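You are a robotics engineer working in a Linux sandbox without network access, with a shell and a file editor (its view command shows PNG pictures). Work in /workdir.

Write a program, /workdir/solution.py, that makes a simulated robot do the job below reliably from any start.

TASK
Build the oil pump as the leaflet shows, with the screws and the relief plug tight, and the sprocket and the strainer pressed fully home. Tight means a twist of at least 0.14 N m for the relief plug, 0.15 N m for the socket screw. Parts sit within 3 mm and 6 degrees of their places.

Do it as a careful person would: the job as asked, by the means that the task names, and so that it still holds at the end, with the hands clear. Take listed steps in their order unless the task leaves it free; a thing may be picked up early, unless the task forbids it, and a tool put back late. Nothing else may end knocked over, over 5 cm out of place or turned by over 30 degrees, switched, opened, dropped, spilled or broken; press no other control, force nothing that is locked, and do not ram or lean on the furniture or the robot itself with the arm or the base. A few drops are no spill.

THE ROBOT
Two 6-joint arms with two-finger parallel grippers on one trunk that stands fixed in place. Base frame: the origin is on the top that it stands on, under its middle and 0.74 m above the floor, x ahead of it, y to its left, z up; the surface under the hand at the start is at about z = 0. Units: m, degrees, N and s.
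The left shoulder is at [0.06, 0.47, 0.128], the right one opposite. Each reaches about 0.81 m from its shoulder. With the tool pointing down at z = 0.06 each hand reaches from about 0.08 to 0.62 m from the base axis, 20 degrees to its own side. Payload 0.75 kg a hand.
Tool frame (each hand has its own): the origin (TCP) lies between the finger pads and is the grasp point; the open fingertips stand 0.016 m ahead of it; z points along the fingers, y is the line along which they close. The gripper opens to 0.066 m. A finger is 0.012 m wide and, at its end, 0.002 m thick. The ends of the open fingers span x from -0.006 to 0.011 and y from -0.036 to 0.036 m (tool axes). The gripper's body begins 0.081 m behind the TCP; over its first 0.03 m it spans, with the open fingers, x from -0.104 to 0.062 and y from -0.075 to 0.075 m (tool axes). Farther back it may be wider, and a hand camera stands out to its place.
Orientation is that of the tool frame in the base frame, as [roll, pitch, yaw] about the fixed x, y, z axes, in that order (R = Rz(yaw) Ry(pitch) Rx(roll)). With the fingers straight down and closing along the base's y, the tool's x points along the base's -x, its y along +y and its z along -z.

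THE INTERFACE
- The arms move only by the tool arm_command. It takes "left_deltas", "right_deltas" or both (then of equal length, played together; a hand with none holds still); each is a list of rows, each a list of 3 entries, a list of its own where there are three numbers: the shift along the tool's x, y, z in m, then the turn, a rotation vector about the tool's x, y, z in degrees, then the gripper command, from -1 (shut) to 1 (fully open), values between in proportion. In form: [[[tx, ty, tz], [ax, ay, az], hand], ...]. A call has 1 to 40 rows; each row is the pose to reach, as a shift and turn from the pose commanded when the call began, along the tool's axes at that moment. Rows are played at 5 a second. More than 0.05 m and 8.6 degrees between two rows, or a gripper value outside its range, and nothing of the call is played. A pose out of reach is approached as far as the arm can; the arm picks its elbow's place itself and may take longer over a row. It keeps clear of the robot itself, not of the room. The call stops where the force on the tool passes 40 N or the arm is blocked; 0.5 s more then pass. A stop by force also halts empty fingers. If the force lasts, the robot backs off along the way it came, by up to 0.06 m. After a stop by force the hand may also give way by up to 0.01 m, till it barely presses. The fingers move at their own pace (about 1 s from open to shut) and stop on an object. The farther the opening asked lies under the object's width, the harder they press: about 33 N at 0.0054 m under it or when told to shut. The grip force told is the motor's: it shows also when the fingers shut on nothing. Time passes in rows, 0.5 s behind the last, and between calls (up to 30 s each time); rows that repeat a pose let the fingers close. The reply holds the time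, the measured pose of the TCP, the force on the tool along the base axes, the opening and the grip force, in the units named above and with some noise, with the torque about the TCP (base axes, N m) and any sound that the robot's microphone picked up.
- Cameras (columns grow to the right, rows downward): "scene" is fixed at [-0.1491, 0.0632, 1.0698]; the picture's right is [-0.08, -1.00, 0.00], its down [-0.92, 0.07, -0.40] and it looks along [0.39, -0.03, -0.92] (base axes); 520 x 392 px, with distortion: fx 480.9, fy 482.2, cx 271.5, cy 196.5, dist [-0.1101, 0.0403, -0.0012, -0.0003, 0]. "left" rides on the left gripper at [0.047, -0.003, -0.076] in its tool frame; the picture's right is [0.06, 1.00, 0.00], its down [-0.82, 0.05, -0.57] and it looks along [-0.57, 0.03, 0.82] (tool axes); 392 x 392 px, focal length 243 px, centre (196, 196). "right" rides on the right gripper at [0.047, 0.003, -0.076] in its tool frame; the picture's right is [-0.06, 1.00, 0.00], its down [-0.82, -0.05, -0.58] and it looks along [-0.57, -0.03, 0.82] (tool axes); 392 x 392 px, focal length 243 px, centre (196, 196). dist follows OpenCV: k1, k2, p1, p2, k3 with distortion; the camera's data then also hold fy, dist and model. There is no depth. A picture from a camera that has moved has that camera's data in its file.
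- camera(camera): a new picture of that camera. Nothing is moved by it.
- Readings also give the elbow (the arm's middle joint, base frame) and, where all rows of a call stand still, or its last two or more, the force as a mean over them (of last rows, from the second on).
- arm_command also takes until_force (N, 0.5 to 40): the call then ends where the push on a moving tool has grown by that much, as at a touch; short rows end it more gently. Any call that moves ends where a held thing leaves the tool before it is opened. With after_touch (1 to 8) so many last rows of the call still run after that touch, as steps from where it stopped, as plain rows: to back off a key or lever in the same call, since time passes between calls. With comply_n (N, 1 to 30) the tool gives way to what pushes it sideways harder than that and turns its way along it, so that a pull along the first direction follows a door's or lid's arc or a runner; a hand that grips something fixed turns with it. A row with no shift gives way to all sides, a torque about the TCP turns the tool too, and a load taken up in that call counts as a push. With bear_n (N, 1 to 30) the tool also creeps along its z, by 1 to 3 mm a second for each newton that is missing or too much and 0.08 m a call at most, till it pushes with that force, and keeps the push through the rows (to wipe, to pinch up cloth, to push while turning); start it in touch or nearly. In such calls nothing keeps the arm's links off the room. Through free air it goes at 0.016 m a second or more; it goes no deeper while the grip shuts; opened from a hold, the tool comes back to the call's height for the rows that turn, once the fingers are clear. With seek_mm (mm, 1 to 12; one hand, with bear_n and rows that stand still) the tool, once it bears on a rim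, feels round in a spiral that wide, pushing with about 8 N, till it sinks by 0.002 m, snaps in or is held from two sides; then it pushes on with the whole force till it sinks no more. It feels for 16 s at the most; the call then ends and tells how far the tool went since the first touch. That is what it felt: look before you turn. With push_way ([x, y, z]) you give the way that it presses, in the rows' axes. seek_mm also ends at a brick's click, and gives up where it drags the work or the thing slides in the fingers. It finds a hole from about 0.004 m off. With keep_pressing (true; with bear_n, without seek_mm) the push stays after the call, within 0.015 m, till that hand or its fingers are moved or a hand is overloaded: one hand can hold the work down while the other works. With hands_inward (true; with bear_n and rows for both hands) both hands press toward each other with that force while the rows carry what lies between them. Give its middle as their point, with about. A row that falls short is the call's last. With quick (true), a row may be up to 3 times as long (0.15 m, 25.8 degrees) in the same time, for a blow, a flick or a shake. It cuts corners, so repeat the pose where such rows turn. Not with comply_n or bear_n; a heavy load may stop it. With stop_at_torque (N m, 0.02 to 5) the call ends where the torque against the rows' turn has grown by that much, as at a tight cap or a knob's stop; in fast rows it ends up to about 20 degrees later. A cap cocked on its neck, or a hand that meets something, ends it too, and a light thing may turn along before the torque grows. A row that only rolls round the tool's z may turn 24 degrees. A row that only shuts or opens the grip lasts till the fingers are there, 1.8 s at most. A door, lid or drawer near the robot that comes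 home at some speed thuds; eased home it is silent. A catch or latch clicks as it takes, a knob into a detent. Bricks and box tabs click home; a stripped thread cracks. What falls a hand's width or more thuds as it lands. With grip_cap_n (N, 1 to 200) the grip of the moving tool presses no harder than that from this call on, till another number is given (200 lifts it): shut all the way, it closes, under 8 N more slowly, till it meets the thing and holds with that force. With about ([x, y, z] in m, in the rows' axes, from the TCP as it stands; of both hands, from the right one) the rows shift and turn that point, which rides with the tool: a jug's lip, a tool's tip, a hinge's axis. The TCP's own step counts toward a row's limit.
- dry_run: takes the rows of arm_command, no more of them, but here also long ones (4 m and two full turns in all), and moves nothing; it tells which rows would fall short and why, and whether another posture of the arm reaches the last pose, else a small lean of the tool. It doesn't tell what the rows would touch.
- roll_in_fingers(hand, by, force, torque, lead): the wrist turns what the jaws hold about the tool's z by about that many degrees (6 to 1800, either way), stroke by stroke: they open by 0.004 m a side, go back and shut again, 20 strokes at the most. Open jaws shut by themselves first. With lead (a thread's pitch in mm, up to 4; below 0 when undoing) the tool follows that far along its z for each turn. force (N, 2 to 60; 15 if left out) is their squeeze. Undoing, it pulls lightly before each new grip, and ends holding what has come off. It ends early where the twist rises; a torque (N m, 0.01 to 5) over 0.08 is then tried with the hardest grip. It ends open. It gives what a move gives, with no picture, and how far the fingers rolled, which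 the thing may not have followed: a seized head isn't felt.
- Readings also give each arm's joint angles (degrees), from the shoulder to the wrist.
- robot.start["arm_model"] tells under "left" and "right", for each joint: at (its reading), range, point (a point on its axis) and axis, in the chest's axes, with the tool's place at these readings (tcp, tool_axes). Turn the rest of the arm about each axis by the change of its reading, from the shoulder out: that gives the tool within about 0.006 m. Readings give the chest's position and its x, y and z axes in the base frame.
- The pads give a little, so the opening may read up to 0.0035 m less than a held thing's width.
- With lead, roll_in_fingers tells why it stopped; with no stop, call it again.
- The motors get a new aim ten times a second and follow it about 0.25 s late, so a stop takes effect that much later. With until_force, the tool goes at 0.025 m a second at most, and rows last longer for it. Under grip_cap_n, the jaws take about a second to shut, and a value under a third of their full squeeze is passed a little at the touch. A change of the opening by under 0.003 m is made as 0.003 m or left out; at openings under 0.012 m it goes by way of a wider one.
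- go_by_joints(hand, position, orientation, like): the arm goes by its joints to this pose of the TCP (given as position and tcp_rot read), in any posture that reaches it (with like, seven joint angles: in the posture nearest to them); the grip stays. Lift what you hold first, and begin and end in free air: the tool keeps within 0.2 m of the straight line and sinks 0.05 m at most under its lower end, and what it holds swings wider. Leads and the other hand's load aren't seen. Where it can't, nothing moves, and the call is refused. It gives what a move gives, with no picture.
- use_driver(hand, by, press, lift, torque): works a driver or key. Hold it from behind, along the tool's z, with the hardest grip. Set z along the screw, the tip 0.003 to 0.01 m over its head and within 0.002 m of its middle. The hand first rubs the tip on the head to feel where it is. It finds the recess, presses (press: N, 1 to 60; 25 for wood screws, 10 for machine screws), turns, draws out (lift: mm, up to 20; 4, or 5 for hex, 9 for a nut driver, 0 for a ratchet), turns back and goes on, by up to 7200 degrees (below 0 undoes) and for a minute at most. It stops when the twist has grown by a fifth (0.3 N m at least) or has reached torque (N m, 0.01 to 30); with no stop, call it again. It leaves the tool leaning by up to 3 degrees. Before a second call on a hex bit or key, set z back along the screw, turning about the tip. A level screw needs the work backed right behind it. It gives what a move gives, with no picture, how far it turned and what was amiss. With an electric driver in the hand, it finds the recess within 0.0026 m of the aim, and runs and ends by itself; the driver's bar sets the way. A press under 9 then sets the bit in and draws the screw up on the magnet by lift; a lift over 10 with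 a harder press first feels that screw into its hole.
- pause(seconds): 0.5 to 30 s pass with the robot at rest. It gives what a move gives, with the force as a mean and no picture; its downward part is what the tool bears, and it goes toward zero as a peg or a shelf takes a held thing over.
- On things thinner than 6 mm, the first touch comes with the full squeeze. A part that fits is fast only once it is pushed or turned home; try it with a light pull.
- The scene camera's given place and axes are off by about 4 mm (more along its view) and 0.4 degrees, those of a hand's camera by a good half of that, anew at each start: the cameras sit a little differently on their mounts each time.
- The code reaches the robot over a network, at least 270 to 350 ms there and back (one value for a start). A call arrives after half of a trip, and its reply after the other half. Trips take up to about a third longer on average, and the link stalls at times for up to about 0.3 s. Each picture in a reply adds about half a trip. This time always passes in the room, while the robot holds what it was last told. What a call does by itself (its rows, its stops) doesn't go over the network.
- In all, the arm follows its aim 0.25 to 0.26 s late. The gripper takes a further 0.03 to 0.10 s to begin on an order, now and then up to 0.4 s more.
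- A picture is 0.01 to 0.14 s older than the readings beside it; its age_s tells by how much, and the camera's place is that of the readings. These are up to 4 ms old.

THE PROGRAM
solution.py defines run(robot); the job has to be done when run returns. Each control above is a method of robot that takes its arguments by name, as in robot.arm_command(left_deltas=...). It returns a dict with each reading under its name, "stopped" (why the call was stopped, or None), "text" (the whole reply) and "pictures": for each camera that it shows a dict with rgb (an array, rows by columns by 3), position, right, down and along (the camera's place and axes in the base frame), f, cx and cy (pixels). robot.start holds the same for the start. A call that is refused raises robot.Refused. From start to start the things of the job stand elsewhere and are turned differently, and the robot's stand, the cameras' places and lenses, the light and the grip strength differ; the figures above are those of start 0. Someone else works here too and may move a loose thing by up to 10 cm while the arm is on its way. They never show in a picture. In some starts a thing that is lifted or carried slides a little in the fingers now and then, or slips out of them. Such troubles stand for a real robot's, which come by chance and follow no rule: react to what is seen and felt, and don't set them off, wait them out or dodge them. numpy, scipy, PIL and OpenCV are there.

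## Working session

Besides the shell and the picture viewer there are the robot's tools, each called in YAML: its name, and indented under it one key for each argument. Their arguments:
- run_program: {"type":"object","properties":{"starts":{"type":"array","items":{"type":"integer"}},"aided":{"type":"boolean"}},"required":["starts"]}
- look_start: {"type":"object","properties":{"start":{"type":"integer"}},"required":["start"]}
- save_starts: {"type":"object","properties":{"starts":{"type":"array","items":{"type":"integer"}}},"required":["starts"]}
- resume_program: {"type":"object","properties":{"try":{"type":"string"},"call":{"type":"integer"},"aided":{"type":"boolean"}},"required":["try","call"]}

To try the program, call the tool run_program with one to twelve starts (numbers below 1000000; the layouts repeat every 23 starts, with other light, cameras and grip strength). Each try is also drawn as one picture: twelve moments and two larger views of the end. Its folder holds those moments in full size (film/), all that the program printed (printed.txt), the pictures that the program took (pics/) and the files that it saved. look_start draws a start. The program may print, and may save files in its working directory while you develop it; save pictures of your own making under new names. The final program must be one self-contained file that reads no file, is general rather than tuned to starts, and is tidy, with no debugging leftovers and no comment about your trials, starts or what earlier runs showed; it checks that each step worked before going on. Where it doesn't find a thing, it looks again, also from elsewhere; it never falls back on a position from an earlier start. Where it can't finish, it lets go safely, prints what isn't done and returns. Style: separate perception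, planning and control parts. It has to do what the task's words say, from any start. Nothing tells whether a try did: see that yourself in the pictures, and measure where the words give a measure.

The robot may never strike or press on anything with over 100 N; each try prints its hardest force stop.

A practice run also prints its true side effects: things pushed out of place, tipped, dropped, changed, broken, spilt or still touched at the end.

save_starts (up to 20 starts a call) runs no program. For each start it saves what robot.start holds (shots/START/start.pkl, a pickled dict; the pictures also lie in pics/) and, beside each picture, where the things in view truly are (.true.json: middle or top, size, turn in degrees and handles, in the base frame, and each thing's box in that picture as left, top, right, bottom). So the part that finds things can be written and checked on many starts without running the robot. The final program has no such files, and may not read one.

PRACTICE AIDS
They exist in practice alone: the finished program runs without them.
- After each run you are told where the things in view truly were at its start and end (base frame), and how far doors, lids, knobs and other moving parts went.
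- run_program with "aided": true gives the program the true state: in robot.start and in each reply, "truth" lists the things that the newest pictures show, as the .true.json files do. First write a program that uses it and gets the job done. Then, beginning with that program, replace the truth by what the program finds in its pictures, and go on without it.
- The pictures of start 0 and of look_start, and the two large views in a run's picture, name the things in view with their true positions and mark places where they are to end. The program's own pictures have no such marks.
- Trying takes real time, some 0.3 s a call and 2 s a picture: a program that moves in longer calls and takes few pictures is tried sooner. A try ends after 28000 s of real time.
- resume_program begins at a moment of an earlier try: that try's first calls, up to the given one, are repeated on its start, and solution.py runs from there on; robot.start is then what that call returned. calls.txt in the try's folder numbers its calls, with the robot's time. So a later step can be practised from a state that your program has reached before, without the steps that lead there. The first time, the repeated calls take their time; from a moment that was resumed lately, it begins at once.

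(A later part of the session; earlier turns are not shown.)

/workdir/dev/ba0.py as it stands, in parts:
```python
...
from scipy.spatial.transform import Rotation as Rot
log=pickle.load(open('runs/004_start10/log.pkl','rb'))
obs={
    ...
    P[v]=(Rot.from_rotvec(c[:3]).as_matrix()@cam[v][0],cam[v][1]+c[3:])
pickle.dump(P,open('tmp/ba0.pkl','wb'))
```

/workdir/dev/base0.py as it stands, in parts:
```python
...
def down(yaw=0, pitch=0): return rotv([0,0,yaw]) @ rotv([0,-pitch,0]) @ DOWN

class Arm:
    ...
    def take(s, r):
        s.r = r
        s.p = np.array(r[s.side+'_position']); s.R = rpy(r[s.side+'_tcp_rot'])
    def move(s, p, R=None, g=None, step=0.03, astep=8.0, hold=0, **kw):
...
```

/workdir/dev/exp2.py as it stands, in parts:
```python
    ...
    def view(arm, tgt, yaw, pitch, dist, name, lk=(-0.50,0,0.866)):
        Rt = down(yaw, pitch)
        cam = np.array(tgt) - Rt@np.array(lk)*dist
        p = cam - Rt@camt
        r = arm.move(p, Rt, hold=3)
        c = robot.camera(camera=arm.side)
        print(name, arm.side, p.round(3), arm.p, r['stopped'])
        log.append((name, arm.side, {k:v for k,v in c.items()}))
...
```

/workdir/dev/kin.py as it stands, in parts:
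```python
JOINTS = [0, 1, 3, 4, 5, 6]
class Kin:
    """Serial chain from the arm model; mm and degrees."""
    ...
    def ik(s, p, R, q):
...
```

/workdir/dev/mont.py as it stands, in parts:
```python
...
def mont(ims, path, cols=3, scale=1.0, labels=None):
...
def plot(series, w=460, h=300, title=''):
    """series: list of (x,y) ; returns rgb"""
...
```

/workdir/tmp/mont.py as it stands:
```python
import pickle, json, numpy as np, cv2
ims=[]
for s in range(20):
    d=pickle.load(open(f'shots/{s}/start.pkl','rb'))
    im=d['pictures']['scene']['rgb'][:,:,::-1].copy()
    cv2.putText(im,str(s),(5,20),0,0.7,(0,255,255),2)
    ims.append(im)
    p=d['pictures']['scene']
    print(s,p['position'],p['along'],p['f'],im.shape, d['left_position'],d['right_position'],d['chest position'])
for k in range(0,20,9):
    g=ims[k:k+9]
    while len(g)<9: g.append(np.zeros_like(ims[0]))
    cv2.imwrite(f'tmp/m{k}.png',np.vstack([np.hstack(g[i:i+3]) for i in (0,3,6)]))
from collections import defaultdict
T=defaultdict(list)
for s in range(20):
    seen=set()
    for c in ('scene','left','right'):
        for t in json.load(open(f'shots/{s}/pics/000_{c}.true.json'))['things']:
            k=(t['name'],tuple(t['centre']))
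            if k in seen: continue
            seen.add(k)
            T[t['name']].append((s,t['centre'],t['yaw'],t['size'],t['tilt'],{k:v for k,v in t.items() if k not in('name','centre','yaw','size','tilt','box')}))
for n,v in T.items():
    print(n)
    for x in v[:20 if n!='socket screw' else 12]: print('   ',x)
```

View /workdir/tmp/a.png

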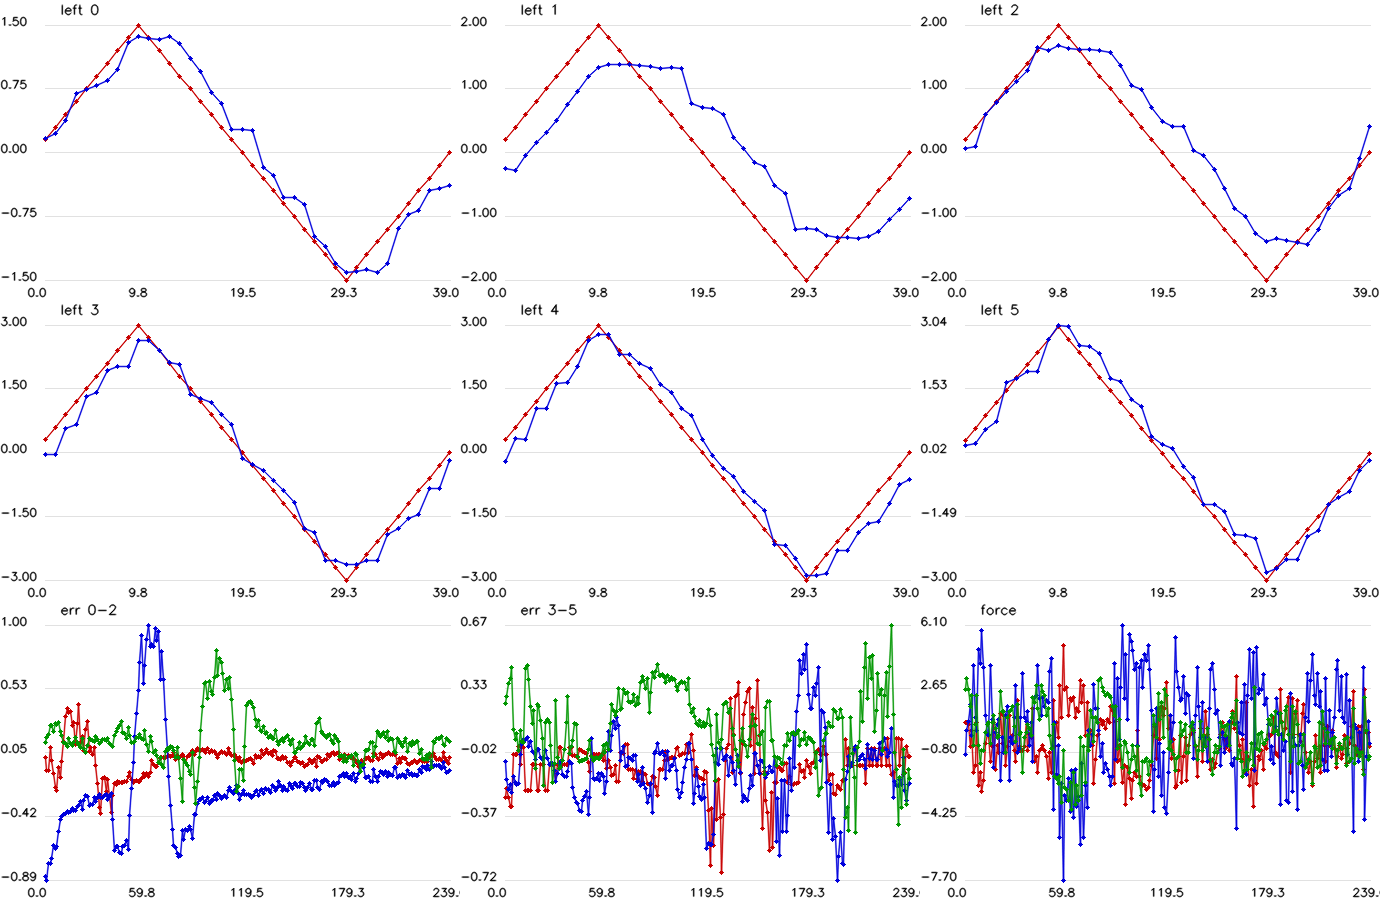

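```bash
cd /workdir; cat > dev/exp4.py <<'E'
def run(robot):
    out=[]
    L,Rr=Arm(robot,'left'),Arm(robot,'right')
    Rr.move([0.25,-0.35,0.25], down())
    A=L; side='left'; pos=np.array([0.255,0.1,0.11]); Rt=down()
    K = Kin(robot.start['arm_model'][side],[0,0,128])
    A.move([0.22,pos[1],0.18],Rt)
    A.move(pos,Rt)
    def rec(tag,r):
        A.take(r); q=np.array(r[side+'_joint angles'])[JOINTS]
        out.append((tag,A.cp*1000,A.p*1000,K.ik(A.cp*1000,A.cR,q),K.ik(A.p*1000,A.R,q),r[side+'_ft_force'],r['clock'],r[side+'_torque']))
    for i in range(12): rec('pause',robot.pause(seconds=0.5))
    for i in range(12): rec('zero',A.move(pos))
    for i in range(6): rec('pause10',robot.pause(seconds=10))
    for step in (0.03,0.002,0.0005):
        for i in range(8):
            rec(f'up{step}',A.move(pos+[0,0,0.015],step=step))
            rec(f'dn{step}',A.move(pos,step=step))
    A.move(pos+[0,0,0.03])
    for i in range(40): rec('desc',A.move(pos+[0,0,0.03-0.001*i]))
    A.move(pos+[0,0,0.03])
    for i in range(40): rec('desc2',A.move(pos+[0,0,0.03-0.001*i],step=0.0003))
    A.move(pos)
    for i in range(30): rec('tiny',A.move(pos+[0.0002*i,0.00013*i,0]))
    pickle.dump(out,open('log.pkl','wb'))
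E
cat dev/base0.py dev/kin.py dev/exp4.py > solution.py
```

```text
(no output)
```

run_program:
  starts: [10]
  aided: true

```text
start 10: the program ran to its end; ended at 400 s after 194 calls; force stops 0; side effects: none; picture: runs/007_start10/film.png
truly, at the start (base frame, m): idler pin middle [0.3, 0.295, 0.023], turned -90.0 degrees; drive gear middle [0.3, 0.349, 0.05], turned -90.0 degrees; idler gear middle [0.25, 0.49, 0.012], turned -119.0 degrees; relief piston middle [0.275, -0.104, 0.015], turned -90.0 degrees; relief spring middle [0.275, -0.14, 0.015], turned -90.0 degrees; pump cover middle [0.359, 0.479, 0.014], turned -105.0 degrees; shaft seal middle [0.049, -0.214, 0.005], turned -100.0 degrees; relief plug middle [0.225, -0.178, 0.019], turned -90.0 degrees; chain sprocket middle [0.368, -0.254, 0.009], turned -99.0 degrees; oil strainer middle [0.21, 0.35, 0.044], turned -90.0 degrees; socket screw middle [0.207, -0.14, 0.018], turned -90.0 degrees; socket screw middle [0.207, -0.104, 0.018], turned -90.0 degrees; socket screw middle [0.241, -0.14, 0.018], turned -90.0 degrees; socket screw middle [0.241, -0.104, 0.018], turned -90.0 degrees; hex key middle [0.307, -0.178, 0.07], turned -90.0 degrees; leaflet middle [0.526, 0.022, 0.133], turned -91.0 degrees
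truly, at the end (base frame, m): idler pin middle [0.3, 0.295, 0.023], turned -90.0 degrees; drive gear middle [0.3, 0.349, 0.05], turned -90.0 degrees; idler gear middle [0.25, 0.49, 0.012], turned -119.0 degrees; relief piston middle [0.275, -0.104, 0.015], turned -90.0 degrees; relief spring middle [0.275, -0.14, 0.015], turned -90.0 degrees; pump cover middle [0.359, 0.479, 0.014], turned -105.0 degrees; shaft seal middle [0.049, -0.214, 0.005], turned -100.0 degrees; relief plug middle [0.225, -0.178, 0.019], turned -90.0 degrees; chain sprocket middle [0.368, -0.254, 0.009], turned -99.0 degrees; oil strainer middle [0.21, 0.35, 0.044], turned -90.0 degrees; socket screw middle [0.207, -0.14, 0.018], turned -90.0 degrees; socket screw middle [0.207, -0.104, 0.018], turned -90.0 degrees; socket screw middle [0.241, -0.14, 0.018], turned -90.0 degrees; socket screw middle [0.241, -0.104, 0.018], turned -90.0 degrees; hex key middle [0.307, -0.178, 0.07], turned -90.0 degrees; leaflet middle [0.526, 0.022, 0.133], turned -91.0 degrees
```

```bash
cd /workdir; cat > tmp/t.py <<'E'
import pickle, numpy as np, sys
sys.path.insert(0,'dev'); from mont import *
out=pickle.load(open('runs/007_start10/log.pkl','rb'))
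ims=[]
for tags in (('pause','zero','pause10'),('dn0.03','dn0.002','dn0.0005'),('desc','desc2'),('tiny',)):
    o=[x for x in out if x[0] in tags]; t=np.arange(len(o))
    P=np.array([x[2]-x[1] for x in o]); E=np.array([x[4]-x[3] for x in o])
    ims.append(plot([(t,P[:,j]) for j in range(3)],500,230,title=str(tags)+' xyz err'))
    ims.append(plot([(t,E[:,j]) for j in range(3)],500,230,title='q0-2'))
    ims.append(plot([(t,E[:,j]) for j in range(3,6)],500,230,title='q3-5'))
mont(ims,'tmp/a.png',3,1.0,['']*12)
E
python3 tmp/t.py
```

```text
(no output)
```

View /workdir/tmp/a.png

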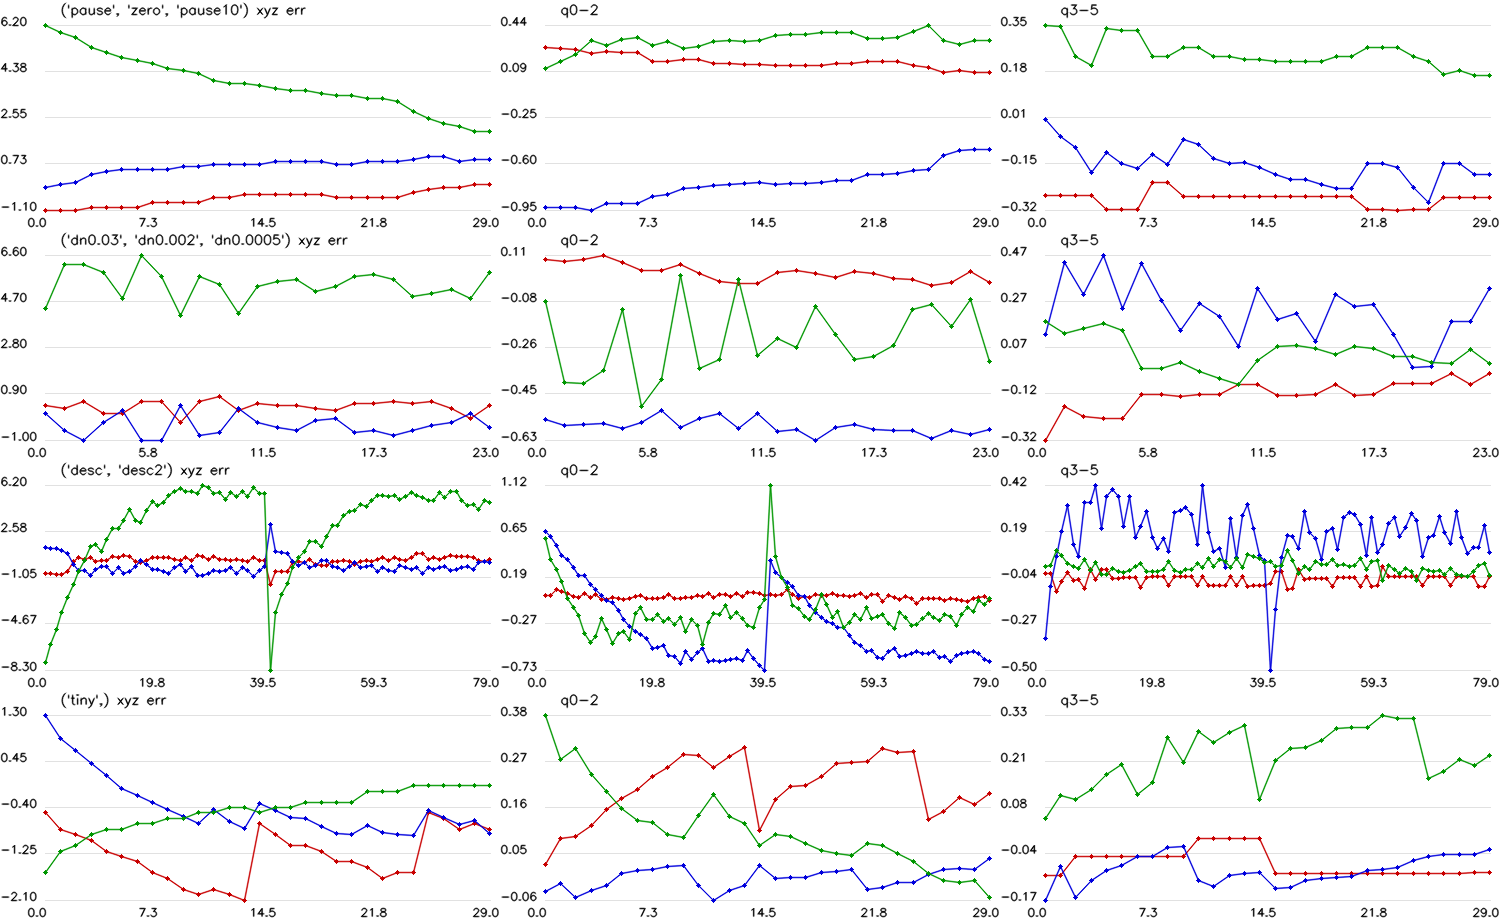

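```bash
cd /workdir; mkdir -p src
cat > src/00_head.py <<'E'
"""Builds the gear oil pump of the leaflet with two soft-jointed arms.

Parts of the program, in order: geometry helpers, shapes of the things, perception, arm control,
planning, and the assembly steps. Lengths are in mm and angles in degrees, except at the robot's interface.
"""
import cv2
import numpy as np
from scipy.ndimage import map_coordinates
from scipy.spatial import ConvexHull

E
cat > src/10_geom.py <<'E'
# ---------------------------------------------------------------------------------------------------------
# Geometry helpers
# ---------------------------------------------------------------------------------------------------------

UP = np.array([0.0, 0.0, 1.0])


def rotation(vector):
    """Rotation matrix of a rotation vector in degrees."""
    return cv2.Rodrigues(np.radians(np.asarray(vector, float)))[0]


def rotation_vector(R):
    axis = np.array([R[2, 1] - R[1, 2], R[0, 2] - R[2, 0], R[1, 0] - R[0, 1]]) / 2
    sine, cosine = np.linalg.norm(axis), (np.trace(R) - 1) / 2
    if sine < 1e-7:
        return np.degrees(axis if cosine > 0 else cv2.Rodrigues(R)[0].ravel())
    return axis / sine * np.degrees(np.arctan2(sine, cosine))


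def nearest_rotation(M):
    u, _, vt = np.linalg.svd(M)
    return u @ vt


def pose(p=(0, 0, 0), R=None):
    T = np.eye(4)
    T[:3, 3] = p
    if R is not None:
        T[:3, :3] = R
    return T


def flat_pose(x, y, z=0.0, yaw=0.0):
    return pose((x, y, z), rotation((0, 0, yaw)))


def inverse(T):
    return pose(-T[:3, :3].T @ T[:3, 3], T[:3, :3].T)


def apply(T, points):
    return np.asarray(points, float) @ T[:3, :3].T + T[:3, 3]


def shifted(T, shift):
    return pose(T[:3, 3] + shift, T[:3, :3])


def nudged(T, step):
    """The pose shifted by step[:3] and turned about its own origin by step[3:], both in the outer frame."""
    return pose(T[:3, 3] + step[:3], rotation(step[3:]) @ T[:3, :3])


def difference(A, B):
    """The step that takes B to A."""
    return np.r_[A[:3, 3] - B[:3, 3], rotation_vector(A[:3, :3] @ B[:3, :3].T)]


def yaw_of(T):
    return np.degrees(np.arctan2(T[1, 0] - T[0, 1], T[0, 0] + T[1, 1]))


def tilt_of(T):
    return np.degrees(np.arccos(np.clip(T[2, 2], -1, 1)))


def wrapped(angle, period=360.0):
    return (angle + period / 2) % period - period / 2


def heading(angle):
    return np.array([np.cos(np.radians(angle)), np.sin(np.radians(angle)), 0.0])


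def unit(v):
    return v / np.maximum(np.linalg.norm(v, axis=-1, keepdims=True), 1e-9)


def arc(x, y, r, start=0.0, end=360.0, count=None):
    """Points on a circle's arc, counterclockwise."""
    count = count or max(3, int(abs(end - start) / 360 * max(24, 3 * r)) + 1)
    a = np.radians(np.linspace(start, end, count))
    return np.c_[x + r * np.cos(a), y + r * np.sin(a)]


def rectangle(hx, hy, r=0.0, x=0.0, y=0.0):
    """A closed counterclockwise outline with corners of radius r."""
    corners = [arc(x + sx * (hx - r), y + sy * (hy - r), r, a, a + 90, 7 if r else 1)
               for sx, sy, a in ((1, 1, 0), (-1, 1, 90), (-1, -1, 180), (1, -1, 270))]
    return np.vstack(corners + [corners[0][:1]])


E
cat > src/20_shape.py <<'E'
# ---------------------------------------------------------------------------------------------------------
# Shapes: what a thing hides, and which of its edges show in which colour channel
# ---------------------------------------------------------------------------------------------------------

BRIGHT, BLUE, RED, GOLD, GREEN, ANY = range(6)


class Shape:
    """A rigid thing as convex solids, edge samples and upright cylinder walls, in its own frame.

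    An edge sample has a point, a tangent, an outward direction, a colour channel and a sign that is +1 where
    the channel is higher on the inner side.
    """

    def __init__(self):
        self.solids = []
        self.samples = np.zeros((0, 11))
        self.walls = []

    def hull(self, points):
        points = np.asarray(points, float)
        planes = np.unique(ConvexHull(points).equations.round(4), axis=0)
        self.solids.append((points, planes))
        return self

    def prism(self, outline, z0, z1):
        return self.hull([(x, y, z) for x, y in outline for z in (z0, z1)])

    def cylinder(self, x, y, r, z0, z1):
        return self.prism(arc(x, y, r, count=17), z0, z1)

    def edge(self, outline, z, channel, sign, spacing=2.0, count=None):
        """Samples a level edge whose inner side lies to the left."""
        outline = np.asarray(outline, float)
        steps = np.diff(outline, axis=0)
        along = np.r_[0, np.cumsum(np.linalg.norm(steps, axis=1))]
        count = count or max(2, int(along[-1] / spacing))
        s = (np.arange(count) + 0.5) / count * along[-1]
        points = np.c_[np.interp(s, along, outline[:, 0]), np.interp(s, along, outline[:, 1]), np.full(count, z)]
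        tangent = np.c_[unit(steps[np.searchsorted(along, s) - 1]), np.zeros(count)]
        rows = np.c_[points, tangent, np.cross(tangent, UP), np.full(count, channel), np.full(count, sign)]
        self.samples = np.vstack([self.samples, rows])
        return self

    def ring(self, x, y, r, z, channel, sign, count=24):
        return self.edge(arc(x, y, r, count=4 * count + 1), z, channel, sign, count=count)

    def hole(self, x, y, r, z, count=20):
        return self.ring(x, y, r, z, BRIGHT, -1, count)

    def wall(self, x, y, r, z0, z1, channel, sign):
        self.walls.append((x, y, r, z0, z1, channel, sign))
        return self

    def edges_from(self, eye):
        """All edge samples, with the outlines that the round walls have from this point of view."""
        rows = [self.samples]
        for x, y, r, z0, z1, channel, sign in self.walls:
            to_eye = eye[:2] - (x, y)
            bearing = np.degrees(np.arctan2(to_eye[1], to_eye[0]))
            spread = np.degrees(np.arccos(min(r / max(np.linalg.norm(to_eye), 1e-6), 1.0)))
            for side in (-1, 1):
                out = heading(bearing + side * spread)
                for z in np.linspace(z0, z1, max(3, int((z1 - z0) / 1.2))):
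                    rows.append([[x + r * out[0], y + r * out[1], z, *UP, *out, channel, sign]])
        return np.vstack(rows)

    def hides(self, eye, points):
        """Which of the points lie behind or inside the thing, all in its own frame."""
        hidden = np.zeros(len(points), bool)
        rays = points - eye
        for _, planes in self.solids:
            height = planes[:, :3] @ eye + planes[:, 3]
            rate = rays @ planes[:, :3].T
            rate[np.abs(rate) < 1e-9] = 1e-9
            crossing = -height / rate
            enter = np.where(rate < 0, crossing, 0.0).max(axis=1)
            leave = np.where(rate > 0, crossing, 1.0).min(axis=1)
            hidden |= np.maximum(enter, 0.0) < np.minimum(leave, 1.0) - 1e-4
        return hidden


E
cat > src/40_view.py <<'E'
# ---------------------------------------------------------------------------------------------------------
# Perception: pictures and edge fitting
# ---------------------------------------------------------------------------------------------------------

class View:
    """One picture with its lens, split into the colour channels that the edge search uses."""

    MIX = np.array([[0.33, 0.45, 0.22], [-0.8, 0.0, 0.8], [1.0, -1.0, 0.0], [0.4, 0.3, -0.7], [-1.0, 1.0, 0.0]])

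    def __init__(self, picture):
        self.rgb = np.asarray(picture["rgb"], np.float32)
        self.focal = np.array([picture["f"], picture.get("fy", picture["f"])], float)
        self.centre = np.array([picture["cx"], picture["cy"]], float) - 0.5
        self.dist = np.asarray(picture.get("dist", np.zeros(5)), float)
        axes = np.array([picture["right"], picture["down"], picture["along"]]).T
        self.told_pose = pose(np.asarray(picture["position"]) * 1000, nearest_rotation(axes))
        self.smooth = cv2.GaussianBlur(self.rgb, (0, 0), 0.6)
        self.height, self.width = self.rgb.shape[:2]
        self.free = np.ones((self.height, self.width), np.uint8)

    def project(self, points):
        """Pixels of points given in the camera's frame."""
        x = points[..., :2] / np.maximum(points[..., 2:], 1.0)
        if self.dist.any():
            k1, k2, p1, p2, k3 = self.dist
            r2 = np.minimum((x ** 2).sum(-1, keepdims=True), 2.0)
            cross = 2 * x[..., :1] * x[..., 1:]
            x = x * (1 + r2 * (k1 + r2 * (k2 + r2 * k3))) + cross * (p1, p2) + (r2 + 2 * x ** 2) * (p2, p1)
        return x * self.focal + self.centre

    def rays(self, pixels):
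        """Directions of pixels in the camera's frame."""
        K = np.array([[self.focal[0], 0, self.centre[0]], [0, self.focal[1], self.centre[1]], [0, 0, 1]])
        x = cv2.undistortPoints(np.asarray(pixels, float).reshape(-1, 1, 2), K, self.dist).reshape(-1, 2)
        return np.c_[x, np.ones(len(x))]

    def silhouette(self, shape, in_camera, margin=0):
        mask = np.zeros_like(self.free)
        for points, _ in shape.solids:
            pixels = self.project(apply(in_camera, points)).clip(-2000, 2000)
            cv2.fillConvexPoly(mask, cv2.convexHull(np.int32(pixels.round())), 1)
        if margin:
            mask = cv2.dilate(mask, cv2.getStructuringElement(cv2.MORPH_ELLIPSE, (2 * margin + 1,) * 2))
        return mask

    def is_free(self, pixels, free=None):
        free = self.free if free is None else free
        column, row = np.int32(pixels[..., 0].round()), np.int32(pixels[..., 1].round())
        inside = (column >= 3) & (column < self.width - 3) & (row >= 3) & (row < self.height - 3)
        return inside & (free[row.clip(0, self.height - 1), column.clip(0, self.width - 1)] > 0)

    def colours(self, pixels):
        flat = pixels.reshape(-1, 2)
        values = [map_coordinates(self.smooth[..., c], (flat[:, 1], flat[:, 0]), order=1, mode="nearest")
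                  for c in range(3)]
        return np.stack(values, -1).reshape(pixels.shape[:-1] + (3,))

    def place_edges(self, edges, in_camera):
        """Pixels of edge samples and their outward normals in the picture."""
        points = apply(in_camera, edges[:, :3])
        pixels = self.project(points)
        tangent = unit(self.project(points + 0.1 * edges[:, 3:6] @ in_camera[:3, :3].T) - pixels)
        outward = self.project(points + 0.1 * edges[:, 6:9] @ in_camera[:3, :3].T) - pixels
        normals = np.c_[tangent[:, 1], -tangent[:, 0]]
        return pixels, normals * np.sign((normals * outward).sum(1) + 1e-12)[:, None]

    def edge_responses(self, edges, pixels, normals, reach, step=0.5):
        """How much each place along each normal looks like the wanted edge: (offsets, responses)."""
        offsets = np.arange(-reach - 1, reach + 1.01, step)
        sideways = np.array([-0.8, 0.8])[:, None, None, None] * np.c_[-normals[:, 1], normals[:, 0]][:, None]
        colours = self.colours(pixels[:, None] + offsets[:, None] * normals[:, None] + sideways).mean(0)
        gap = int(round(1 / step))
        drop = colours[:, :-2 * gap] - colours[:, 2 * gap:]
        channel, sign = edges[:, 9].astype(int), edges[:, 10:]
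        response = np.einsum("nkc,nc->nk", drop, self.MIX[np.minimum(channel, GREEN)])
        response = np.where(sign == 0, np.abs(response), response * sign)
        response[channel == ANY] = np.linalg.norm(drop[channel == ANY], axis=2) / 1.5
        return offsets[gap:-gap], response

    def find_edges(self, edges, pixels, normals, reach):
        """The offset along each normal to the likeliest edge, and that edge's contrast."""
        offsets, response = self.edge_responses(edges, pixels, normals, reach)
        mid = response[:, 1:-1]
        peaks = (mid >= response[:, :-2]) & (mid > response[:, 2:])
        merit = np.where(peaks, np.sqrt(np.maximum(mid, 0)), 0) * np.exp(-0.5 * (offsets[1:-1] / reach) ** 2)
        rows, best = np.arange(len(edges)), merit.argmax(1) + 1
        a, b, c = response[rows, best - 1], response[rows, best], response[rows, best + 1]
        fraction = np.clip(0.5 * (a - c) / np.minimum(a - 2 * b + c, -1e-6), -0.5, 0.5)
        return offsets[best] + fraction * (offsets[1] - offsets[0]), np.where(merit.max(1) > 0, b, 0.0)


E
cat > dev/cal.py <<'E'
import sys, pickle; sys.path.insert(0,'dev')
from mont import *
for f in ('00_head','10_geom','20_shape','40_view'): exec(open(f'src/{f}.py').read())
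np.set_printoptions(precision=2,suppress=True,linewidth=170)
def visible(view, items, cam, occl=None):
    """items: list of (shape, pose). returns world edges + keep mask"""
    rows=[]
    for sh,T in items:
        e=sh.edges_from(apply(inverse(T),cam[:3,3])).copy()
        e[:,:3]=apply(T,e[:,:3]); e[:,3:6]=e[:,3:6]@T[:3,:3].T; e[:,6:9]=e[:,6:9]@T[:3,:3].T; rows.append(e)
    e=np.vstack(rows)
    if occl is False: return e
    px,n=view.place_edges(e,inverse(cam))
    keep=view.is_free(px)&(apply(inverse(cam),e[:,:3])[:,2]>20)
    P=e[:,:3]+0.7*e[:,6:9]+0.5*UP
    for sh,T in items:
        Ti=inverse(T); keep[keep]&=~sh.hides(apply(Ti,cam[:3,3]),apply(Ti,P[keep]))
    return e,keep
def dark_mask(view):
    m=(view.smooth.max(2)<70).astype(np.uint8)
    m=cv2.morphologyEx(m,cv2.MORPH_OPEN,np.ones((9,9),np.uint8))
    n,lab=cv2.connectedComponents(m); out=np.zeros_like(m)
    for l in {lab[330,20],lab[330,385],lab[250,30],lab[250,370],lab[385,360],lab[385,5]}-{0}: out|=(lab==l).astype(np.uint8)
    view.free=1-cv2.dilate(out,np.ones((9,9),np.uint8))
def draw(view,px,n=None,off=None,good=None,scale=3):
    im=cv2.resize(view.rgb.astype(np.uint8),None,fx=scale,fy=scale,interpolation=cv2.INTER_CUBIC)
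    for i,p in enumerate(px):
        c=tuple(np.int32(((p+0.5)*scale-0.5)*16))
        cv2.circle(im,c,16,(0,255,0) if good is None or good[i] else (255,0,255),-1,cv2.LINE_AA,4)
    return im
def calibrate(build, D, free, views, cams, reaches=(4,3,2,2), prior=0.3, campri=0.02):
    """build(D)->items"""
    for reach in reaches:
        items=build(D); alt=[]
        for k in free:
            D2=dict(D); D2[k]+=0.02; alt.append(build(D2))
        n=len(free); H=np.eye(n+6*len(views))*1e-4; g=np.zeros(len(H)); H[:n,:n]+=np.eye(n)*prior**2; st=[]
        for i,(v,cam) in enumerate(zip(views,cams)):
            e,keep=visible(v,items,cam); e=e[keep]; ci=inverse(cam)
            px,nr=v.place_edges(e,ci); off,c=v.find_edges(e,px,nr,reach)
            w=(c>8)*np.minimum(c/30,1)/(1+(off/(0.3*reach))**2)
            J=np.zeros((len(e),len(H)))
            for j,it in enumerate(alt):
                e2=visible(v,it,cam,False)[keep]; J[:,j]=((v.project(apply(ci,e2[:,:3]))-px)*nr).sum(1)/0.02
            for j in range(6):
                s=np.zeros(6); s[j]=0.01
                J[:,n+6*i+j]=((v.project(apply(inverse(nudged(cam,s)),e[:,:3]))-px)*nr).sum(1)/0.01
            H+=J.T@(J*w[:,None]); g+=J.T@(w*off); st.append((np.median(np.abs(off[c>8])),len(e)))
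            H[n+6*i:n+6*i+6,n+6*i:n+6*i+6]+=np.eye(6)*campri
        x=np.linalg.solve(H,g)
        for k,d in zip(free,x): D[k]+=d
        for i in range(len(cams)): cams[i]=nudged(cams[i],x[n+6*i:n+6*i+6])
    sd=np.sqrt(np.diag(np.linalg.inv(H)))[:n]*0.4
    print('med',np.array(st)[:,0]); print('; '.join(f'{k} {D[k]:.2f}({s:.2f})' for k,s in zip(free,sd)))
def show(build,D,v,cam,scale=3):
    e,keep=visible(v,build(D),cam); e=e[keep]; px,nr=v.place_edges(e,inverse(cam)); off,c=v.find_edges(e,px,nr,2.5)
    return draw(v,px,good=(c>8)&(np.abs(off)<0.8),scale=scale)
E
cat > dev/cal1.py <<'E'
exec(open('dev/cal.py').read())
log=pickle.load(open('runs/004_start10/log.pkl','rb')); P=pickle.load(open('tmp/ba0.pkl','rb'))
V=sorted(P); views=[View(log[v][2]['pictures'][log[v][1]]) for v in V]; cams=[pose(P[v][1],P[v][0]) for v in V]
for v in views: dark_mask(v)
D=dict(bx=255,by=95,phx=70,phy=115,pz=8,wx=58,wy=103,wr=8.5,wz=9.5,hx=42,hy=58,cr=10,z=51,hx0=42,hy0=58,sx=30,sy=46,sr=4.5,dx=32,dy=16.5,dr=4.5,gy=16.5,pr=20.5,fz=26.3,fr=6.5,
 ty=81,tr=9.5,tlr=17,ry=-80,rlr=15,rcr=14,rz=62.5,rr=7.5,lx=255,ly=320,lfx=90,lhy=55,lfz=3,lkx=70,lkz=16,rx=255,ryy=-140,rfx=90,rhy=56,rfz=3,rkx=70,rkz=15,twx=80,twz=4.5)
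def line(a,b): return np.array([a,b],float)
def build(D):
    d=type('D',(),D); b=Shape()
    b.prism(rectangle(d.phx,d.phy),0,d.pz)
    for a,c,n in (((70,-115),(70,115),80),((70,115),(-70,115),50),((-70,115),(-70,-115),80),((-70,-115),(70,-115),50)):
        f=np.array([d.phx/70,d.phy/115]); b.edge(line(a*f,c*f),0,BLUE,1,count=n)
    b.edge(line((d.phx,-d.phy),(d.phx,d.phy)),d.pz,BLUE,1,count=60)
    for sx in (-1,1):
        for sy in (-1,1):
            b.cylinder(sx*d.wx,sy*d.wy,7.2,d.pz,15.5); b.ring(sx*d.wx,sy*d.wy,d.wr,d.wz,BLUE,-1)
            b.hole(sx*d.sx,sy*d.sy,d.sr,d.z)
        b.hole(sx*d.dx,-sx*d.dy,d.dr,d.z)
    b.prism(rectangle(d.hx,d.hy,d.cr),d.pz,d.z)
    lobeT=np.vstack([[(d.tlr,d.hy)],arc(0,d.ty,d.tlr,0,180,25),[(-d.tlr,d.hy)]]); lobeR=np.vstack([[(-d.rlr,-d.hy)],arc(0,d.ry,d.rlr,180,360,25),[(d.rlr,-d.hy)]])
    b.prism(lobeT,d.pz,d.z); b.prism(lobeR,d.pz,d.z); b.cylinder(0,d.ry,d.rcr,d.z,d.rz)
    for s in (1,-1):
        for hx,hy,z,ch,sg in ((d.hx,d.hy,d.z,BRIGHT,1),(d.hx0,d.hy0,d.pz,BLUE,-1)):
            o=np.vstack([[(19,-hy)],arc(hx-d.cr,d.cr-hy,d.cr,270,360,9),arc(hx-d.cr,hy-d.cr,d.cr,0,90,9),[(19,hy)]])*s
            b.edge(o,z,ch,sg,count=75)
    b.edge(lobeT,d.z,BRIGHT,1,count=45); b.edge(lobeT,d.pz,BLUE,-1,count=30); b.edge(lobeR,d.pz,BLUE,-1,count=30)
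    b.hole(0,d.ty,d.tr,d.z,30); b.hole(0,d.ry,d.rr,d.rz,24); b.ring(0,d.ry,d.rcr,d.rz,BRIGHT,1,30)
    b.edge(arc(0,d.gy,d.pr,-25,205,60),d.z,BRIGHT,-1,count=40); b.edge(arc(0,-d.gy,d.pr,155,385,60),d.z,BRIGHT,-1,count=40)
    out=[(b,flat_pose(d.bx,d.by))]
    for x,y,fx,hy,fz,kx,kz,parts in ((d.lx,d.ly,d.lfx,d.lhy,d.lfz,d.lkx,d.lkz,((300,295,6,41),(300,350,19,41),(300,350,6,96),(210,350,12,70),(207,290,4,28),(247,290,4,28))),(d.rx,d.ryy,d.rfx,d.rhy,d.rfz,d.rkx,d.rkz,((307,-178,7,110),(225,-178,14,29),(207,-140,6.5,32),(207,-104,6.5,32),(241,-140,6.5,32),(241,-104,6.5,32),(275,-104,7,26),(275,-140,6,25)))):
        t=Shape(); t.prism(rectangle(fx,hy),0,fz); t.prism(rectangle(kx,hy),0,kz)
        t.edge(rectangle(fx,hy),0,RED,1,count=200)
        for s in (-1,1):
            t.cylinder(s*d.twx,0,7.2,0,10.5); t.ring(s*d.twx,0,d.wr,d.twz,RED,-1)
        for px,py,r,z in parts: t.cylinder(px-x,py-y,r,0,z)
        if y>0: t.cylinder(210-x,350-y,25,70,84)
        else: t.prism(rectangle(10,41,0,307-x,-178-y),105,125)
        out.append((t,flat_pose(x,y)))
    return out
if __name__=='__main__':
    I=[V.index(i) for i in (2,5,14,25)]
    mont([show(build,D,views[i],cams[i],2.5) for i in I],'tmp/a.png',2)
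E
python3 dev/cal1.py
```

```text
(no output)
```

View /workdir/tmp/a.png

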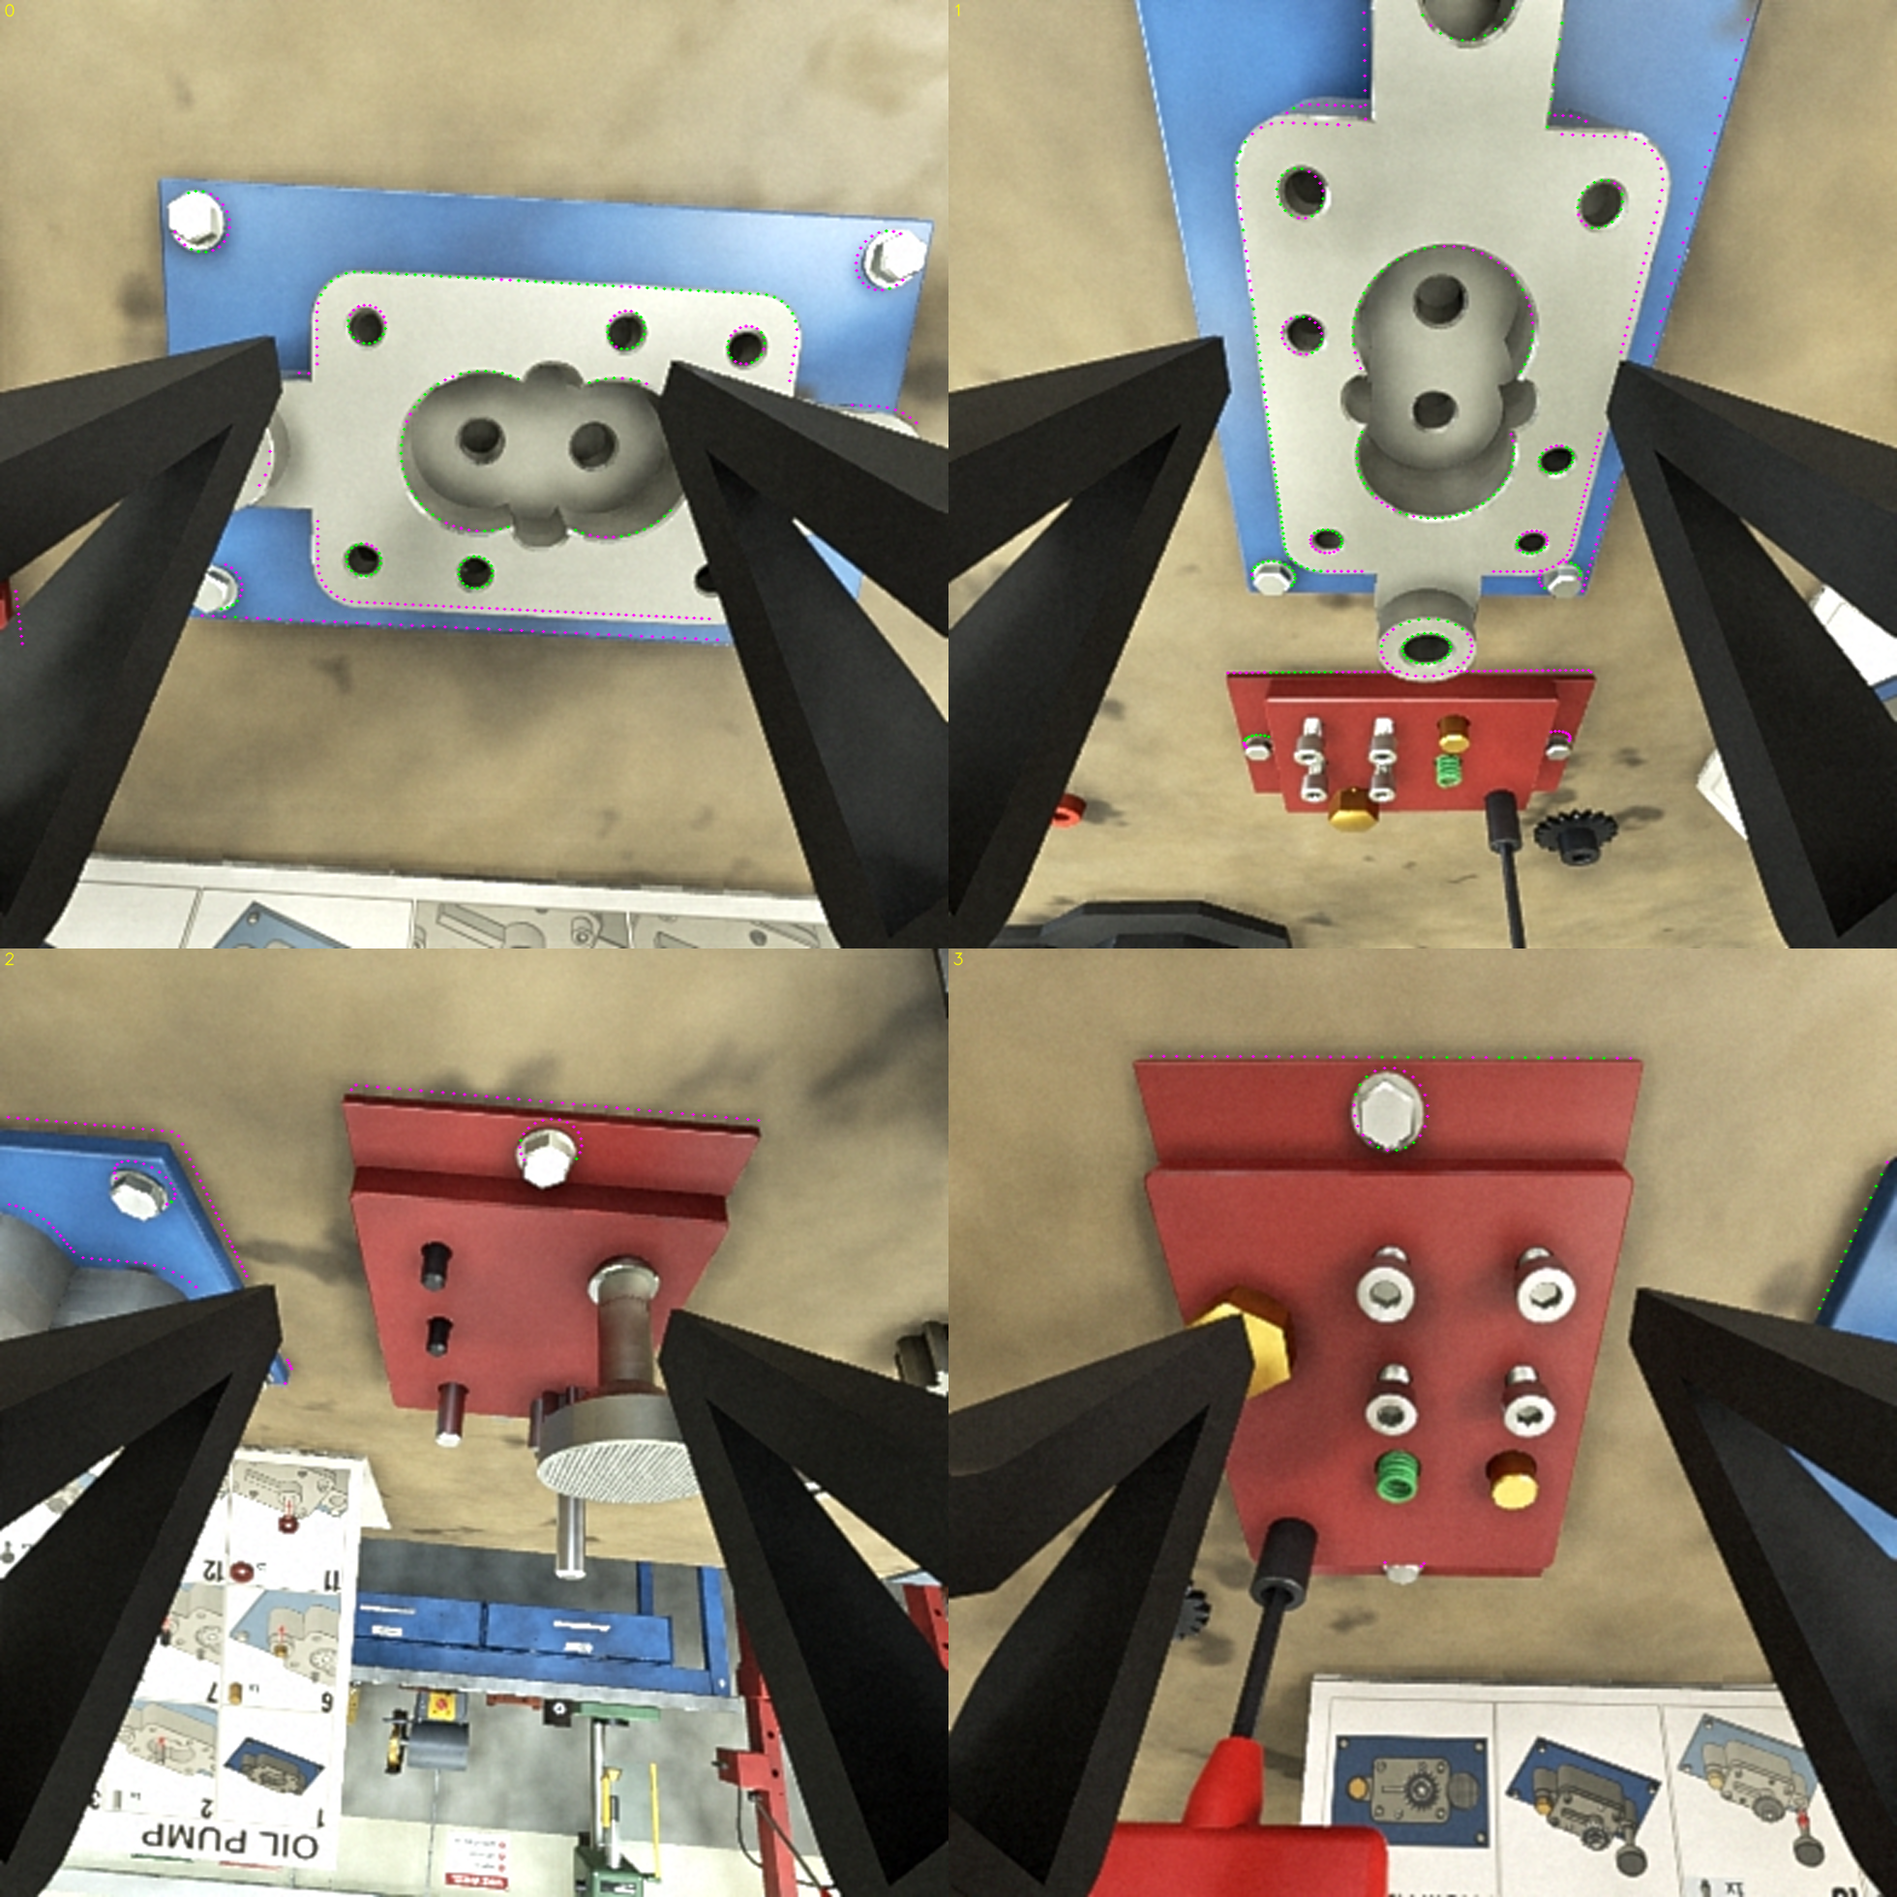

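```bash
cd /workdir; python3 - <<'E'
s=open('src/20_shape.py').read()
s=s.replace('''    An edge sample has a point, a tangent, an outward direction, a colour channel and a sign that is +1 where
    the channel is higher on the inner side.
''','''    An edge sample has a point, a tangent, an outward direction, a colour channel, a sign that is +1 where
    the channel is higher on the inner side, and a flag for edges that show only where they face away.
''')
s=s.replace("np.zeros((0, 11))","np.zeros((0, 12))")
s=s.replace("spacing=2.0, count=None):\n        \"\"\"Samples","spacing=2.0, count=None, far_only=False):\n        \"\"\"Samples")
s=s.replace("rows = np.c_[points, tangent, np.cross(tangent, UP), np.full(count, channel), np.full(count, sign)]","rows = np.c_[points, tangent, np.cross(tangent, UP), np.tile((channel, sign, far_only), (count, 1))]")
s=s.replace("""    def ring(self, x, y, r, z, channel, sign, count=24):
        return self.edge(arc(x, y, r, count=4 * count + 1), z, channel, sign, count=count)
""","""    def ring(self, x, y, r, z, channel, sign, count=24, far_only=False):
        return self.edge(arc(x, y, r, count=3 * count + 1), z, channel, sign, count=count, far_only=far_only)
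""")
s=s.replace("*UP, *out, channel, sign]])","*UP, *out, channel, sign, 0]])")
open('src/20_shape.py','w').write(s)
s=open('src/40_view.py').read()
s=s.replace("edges[:, 10:]","edges[:, 10:11]")
open('src/40_view.py','w').write(s)
s=open('dev/cal.py').read()
s=s.replace("    P=e[:,:3]+0.7","    keep&=(e[:,11]==0)|(((cam[:3,3]-e[:,:3])*e[:,6:9]).sum(1)<0)\n    P=e[:,:3]+0.7")
open('dev/cal.py','w').write(s)
s=open('dev/cal1.py').read()
s=s.replace("b.edge(line(a*f,c*f),0,BLUE,1,count=n)","b.edge(line(a*f,c*f),0,BLUE,1,count=n); b.edge(line(a*f,c*f),d.pz,BLUE,1,count=n,far_only=True)")
s=s.replace("    b.edge(line((d.phx,-d.phy),(d.phx,d.phy)),d.pz,BLUE,1,count=60)\n","")
s=s.replace("t.edge(rectangle(fx,hy),0,RED,1,count=200)","""
        for s in (1,-1):
            t.edge(line((fx,-hy),(fx,hy))*s,0,RED,1,count=45); t.edge(line((fx,hy),(-fx,hy))*s,0,RED,1,count=70)
            t.edge(line((fx,-hy),(fx,hy))*s,fz,RED,1,count=45,far_only=True); t.edge(line((kx-3,hy),(3-kx,hy))*s,kz,RED,1,count=55,far_only=True)
            t.edge(line((fx,hy),(kx+2,hy))*s,fz,RED,1,count=8,far_only=True); t.edge(line((-kx-2,hy),(-fx,hy))*s,fz,RED,1,count=8,far_only=True)
            t.edge(line((kx,3-hy),(kx,hy-3))*s,kz,RED,1,count=45,far_only=True)""")
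s=s.replace("        if y>0: t.cylinder(210-x,350-y,25,70,84)\n        else: t.prism(rectangle(10,41,0,307-x,-178-y),105,125)","""        if y>0:
            t.cylinder(210-x,350-y,25,70,84); t.ring(210-x,350-y,d.strr,d.strz,BRIGHT,1,50); t.ring(300-x,295-y,d.pinr,d.pinz,BRIGHT,1,16); t.ring(300-x,349.6-y,d.pinr,d.shz,BRIGHT,1,16)
            for px in (207,247): t.ring(px-x,290-y,d.dwr,28,RED,-1,16,True); t.wall(px-x,290-y,d.dwr,19,26,RED,-1)
        else:
            t.prism(rectangle(10,41,0,307-x,-178-y),105,125)
            for px in (207,241):
                for py in (-104,-140): t.ring(px-x,py-y,d.scr,d.scz,BRIGHT,1,20)
            t.ring(275-x,-104-y,d.pisr,d.pisz,BRIGHT,1,20)""")
s=s.replace("twx=80,","twx=80,strr=25,strz=84,pinr=5.5,pinz=41,shz=96,dwr=4,scr=6.5,scz=32,pisr=6.5,pisz=26,")
s=s[:s.index("if __name__")]+'''if __name__=='__main__':
    calibrate(build,D,[],views,cams,(7,5,4))
    free=[k for k in D if k not in('fz','fr','strz','scz')]
    calibrate(build,D,free,views,cams,(4,3,2.5,2,2,1.5,1.5))
    pickle.dump((D,dict(zip(V,cams))),open('tmp/cal1.pkl','wb'))
    I=[V.index(i) for i in (3,7,13,26)]
    mont([show(build,D,views[i],cams[i],2) for i in I],'tmp/a.png',2)
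'''
open('dev/cal1.py','w').write(s)
E
time python3 dev/cal1.py
```

```text
med [0.35 0.42 0.5  0.47 0.59 0.64 0.35 0.43 0.39 0.38 0.47 0.54 0.26 0.26 0.34 0.33 0.35]

med [0.17 0.15 0.19 0.2  0.25 0.21 0.15 0.16 0.18 0.23 0.14 0.18 0.15 0.19 0.22 0.16 0.19]
bx 255.23(0.04); by 95.13(0.04); phx 69.73(0.02); phy 114.45(0.04); pz 7.39(0.06); wx 57.96(0.03); wy 103.00(0.04); wr 8.27(0.02); wz 8.43(0.05); hx 42.01(0.02); hy 57.89(0.03); cr 12.38(0.08); z 50.88(0.04); hx0 42.14(0.04); hy0 57.87(0.05); sx 29.00(0.02); sy 44.91(0.03); sr 3.97(0.02); dx 31.01(0.03); dy 16.14(0.03); dr 4.06(0.02); gy 16.20(0.04); pr 19.89(0.02); ty 78.23(0.04); tr 8.43(0.03); tlr 16.04(0.02); ry -78.12(0.06); rlr 16.03(0.08); rcr 15.11(0.05); rz 62.93(0.05); rr 6.82(0.06); lx 255.34(0.05); ly 320.26(0.04); lfx 90.03(0.05); lhy 55.06(0.03); lfz 3.31(0.11); lkx 70.04(0.07); lkz 13.81(0.09); rx 255.30(0.05); ryy -140.12(0.04); rfx 89.83(0.05); rhy 55.95(0.04); rfz 3.38(0.08); rkx 69.96(0.06); rkz 14.03(0.08); twx 79.83(0.05); strr 25.28(0.03); pinr 5.69(0.06); pinz 39.25(0.13); shz 93.74(0.14); dwr 3.59(0.03); scr 6.52(0.02); pisr 6.74(0.06); pisz 24.54(0.10); twz 4.12(0.08)
real	0m12.409s
user	0m16.509s
sys	0m0.255s
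```

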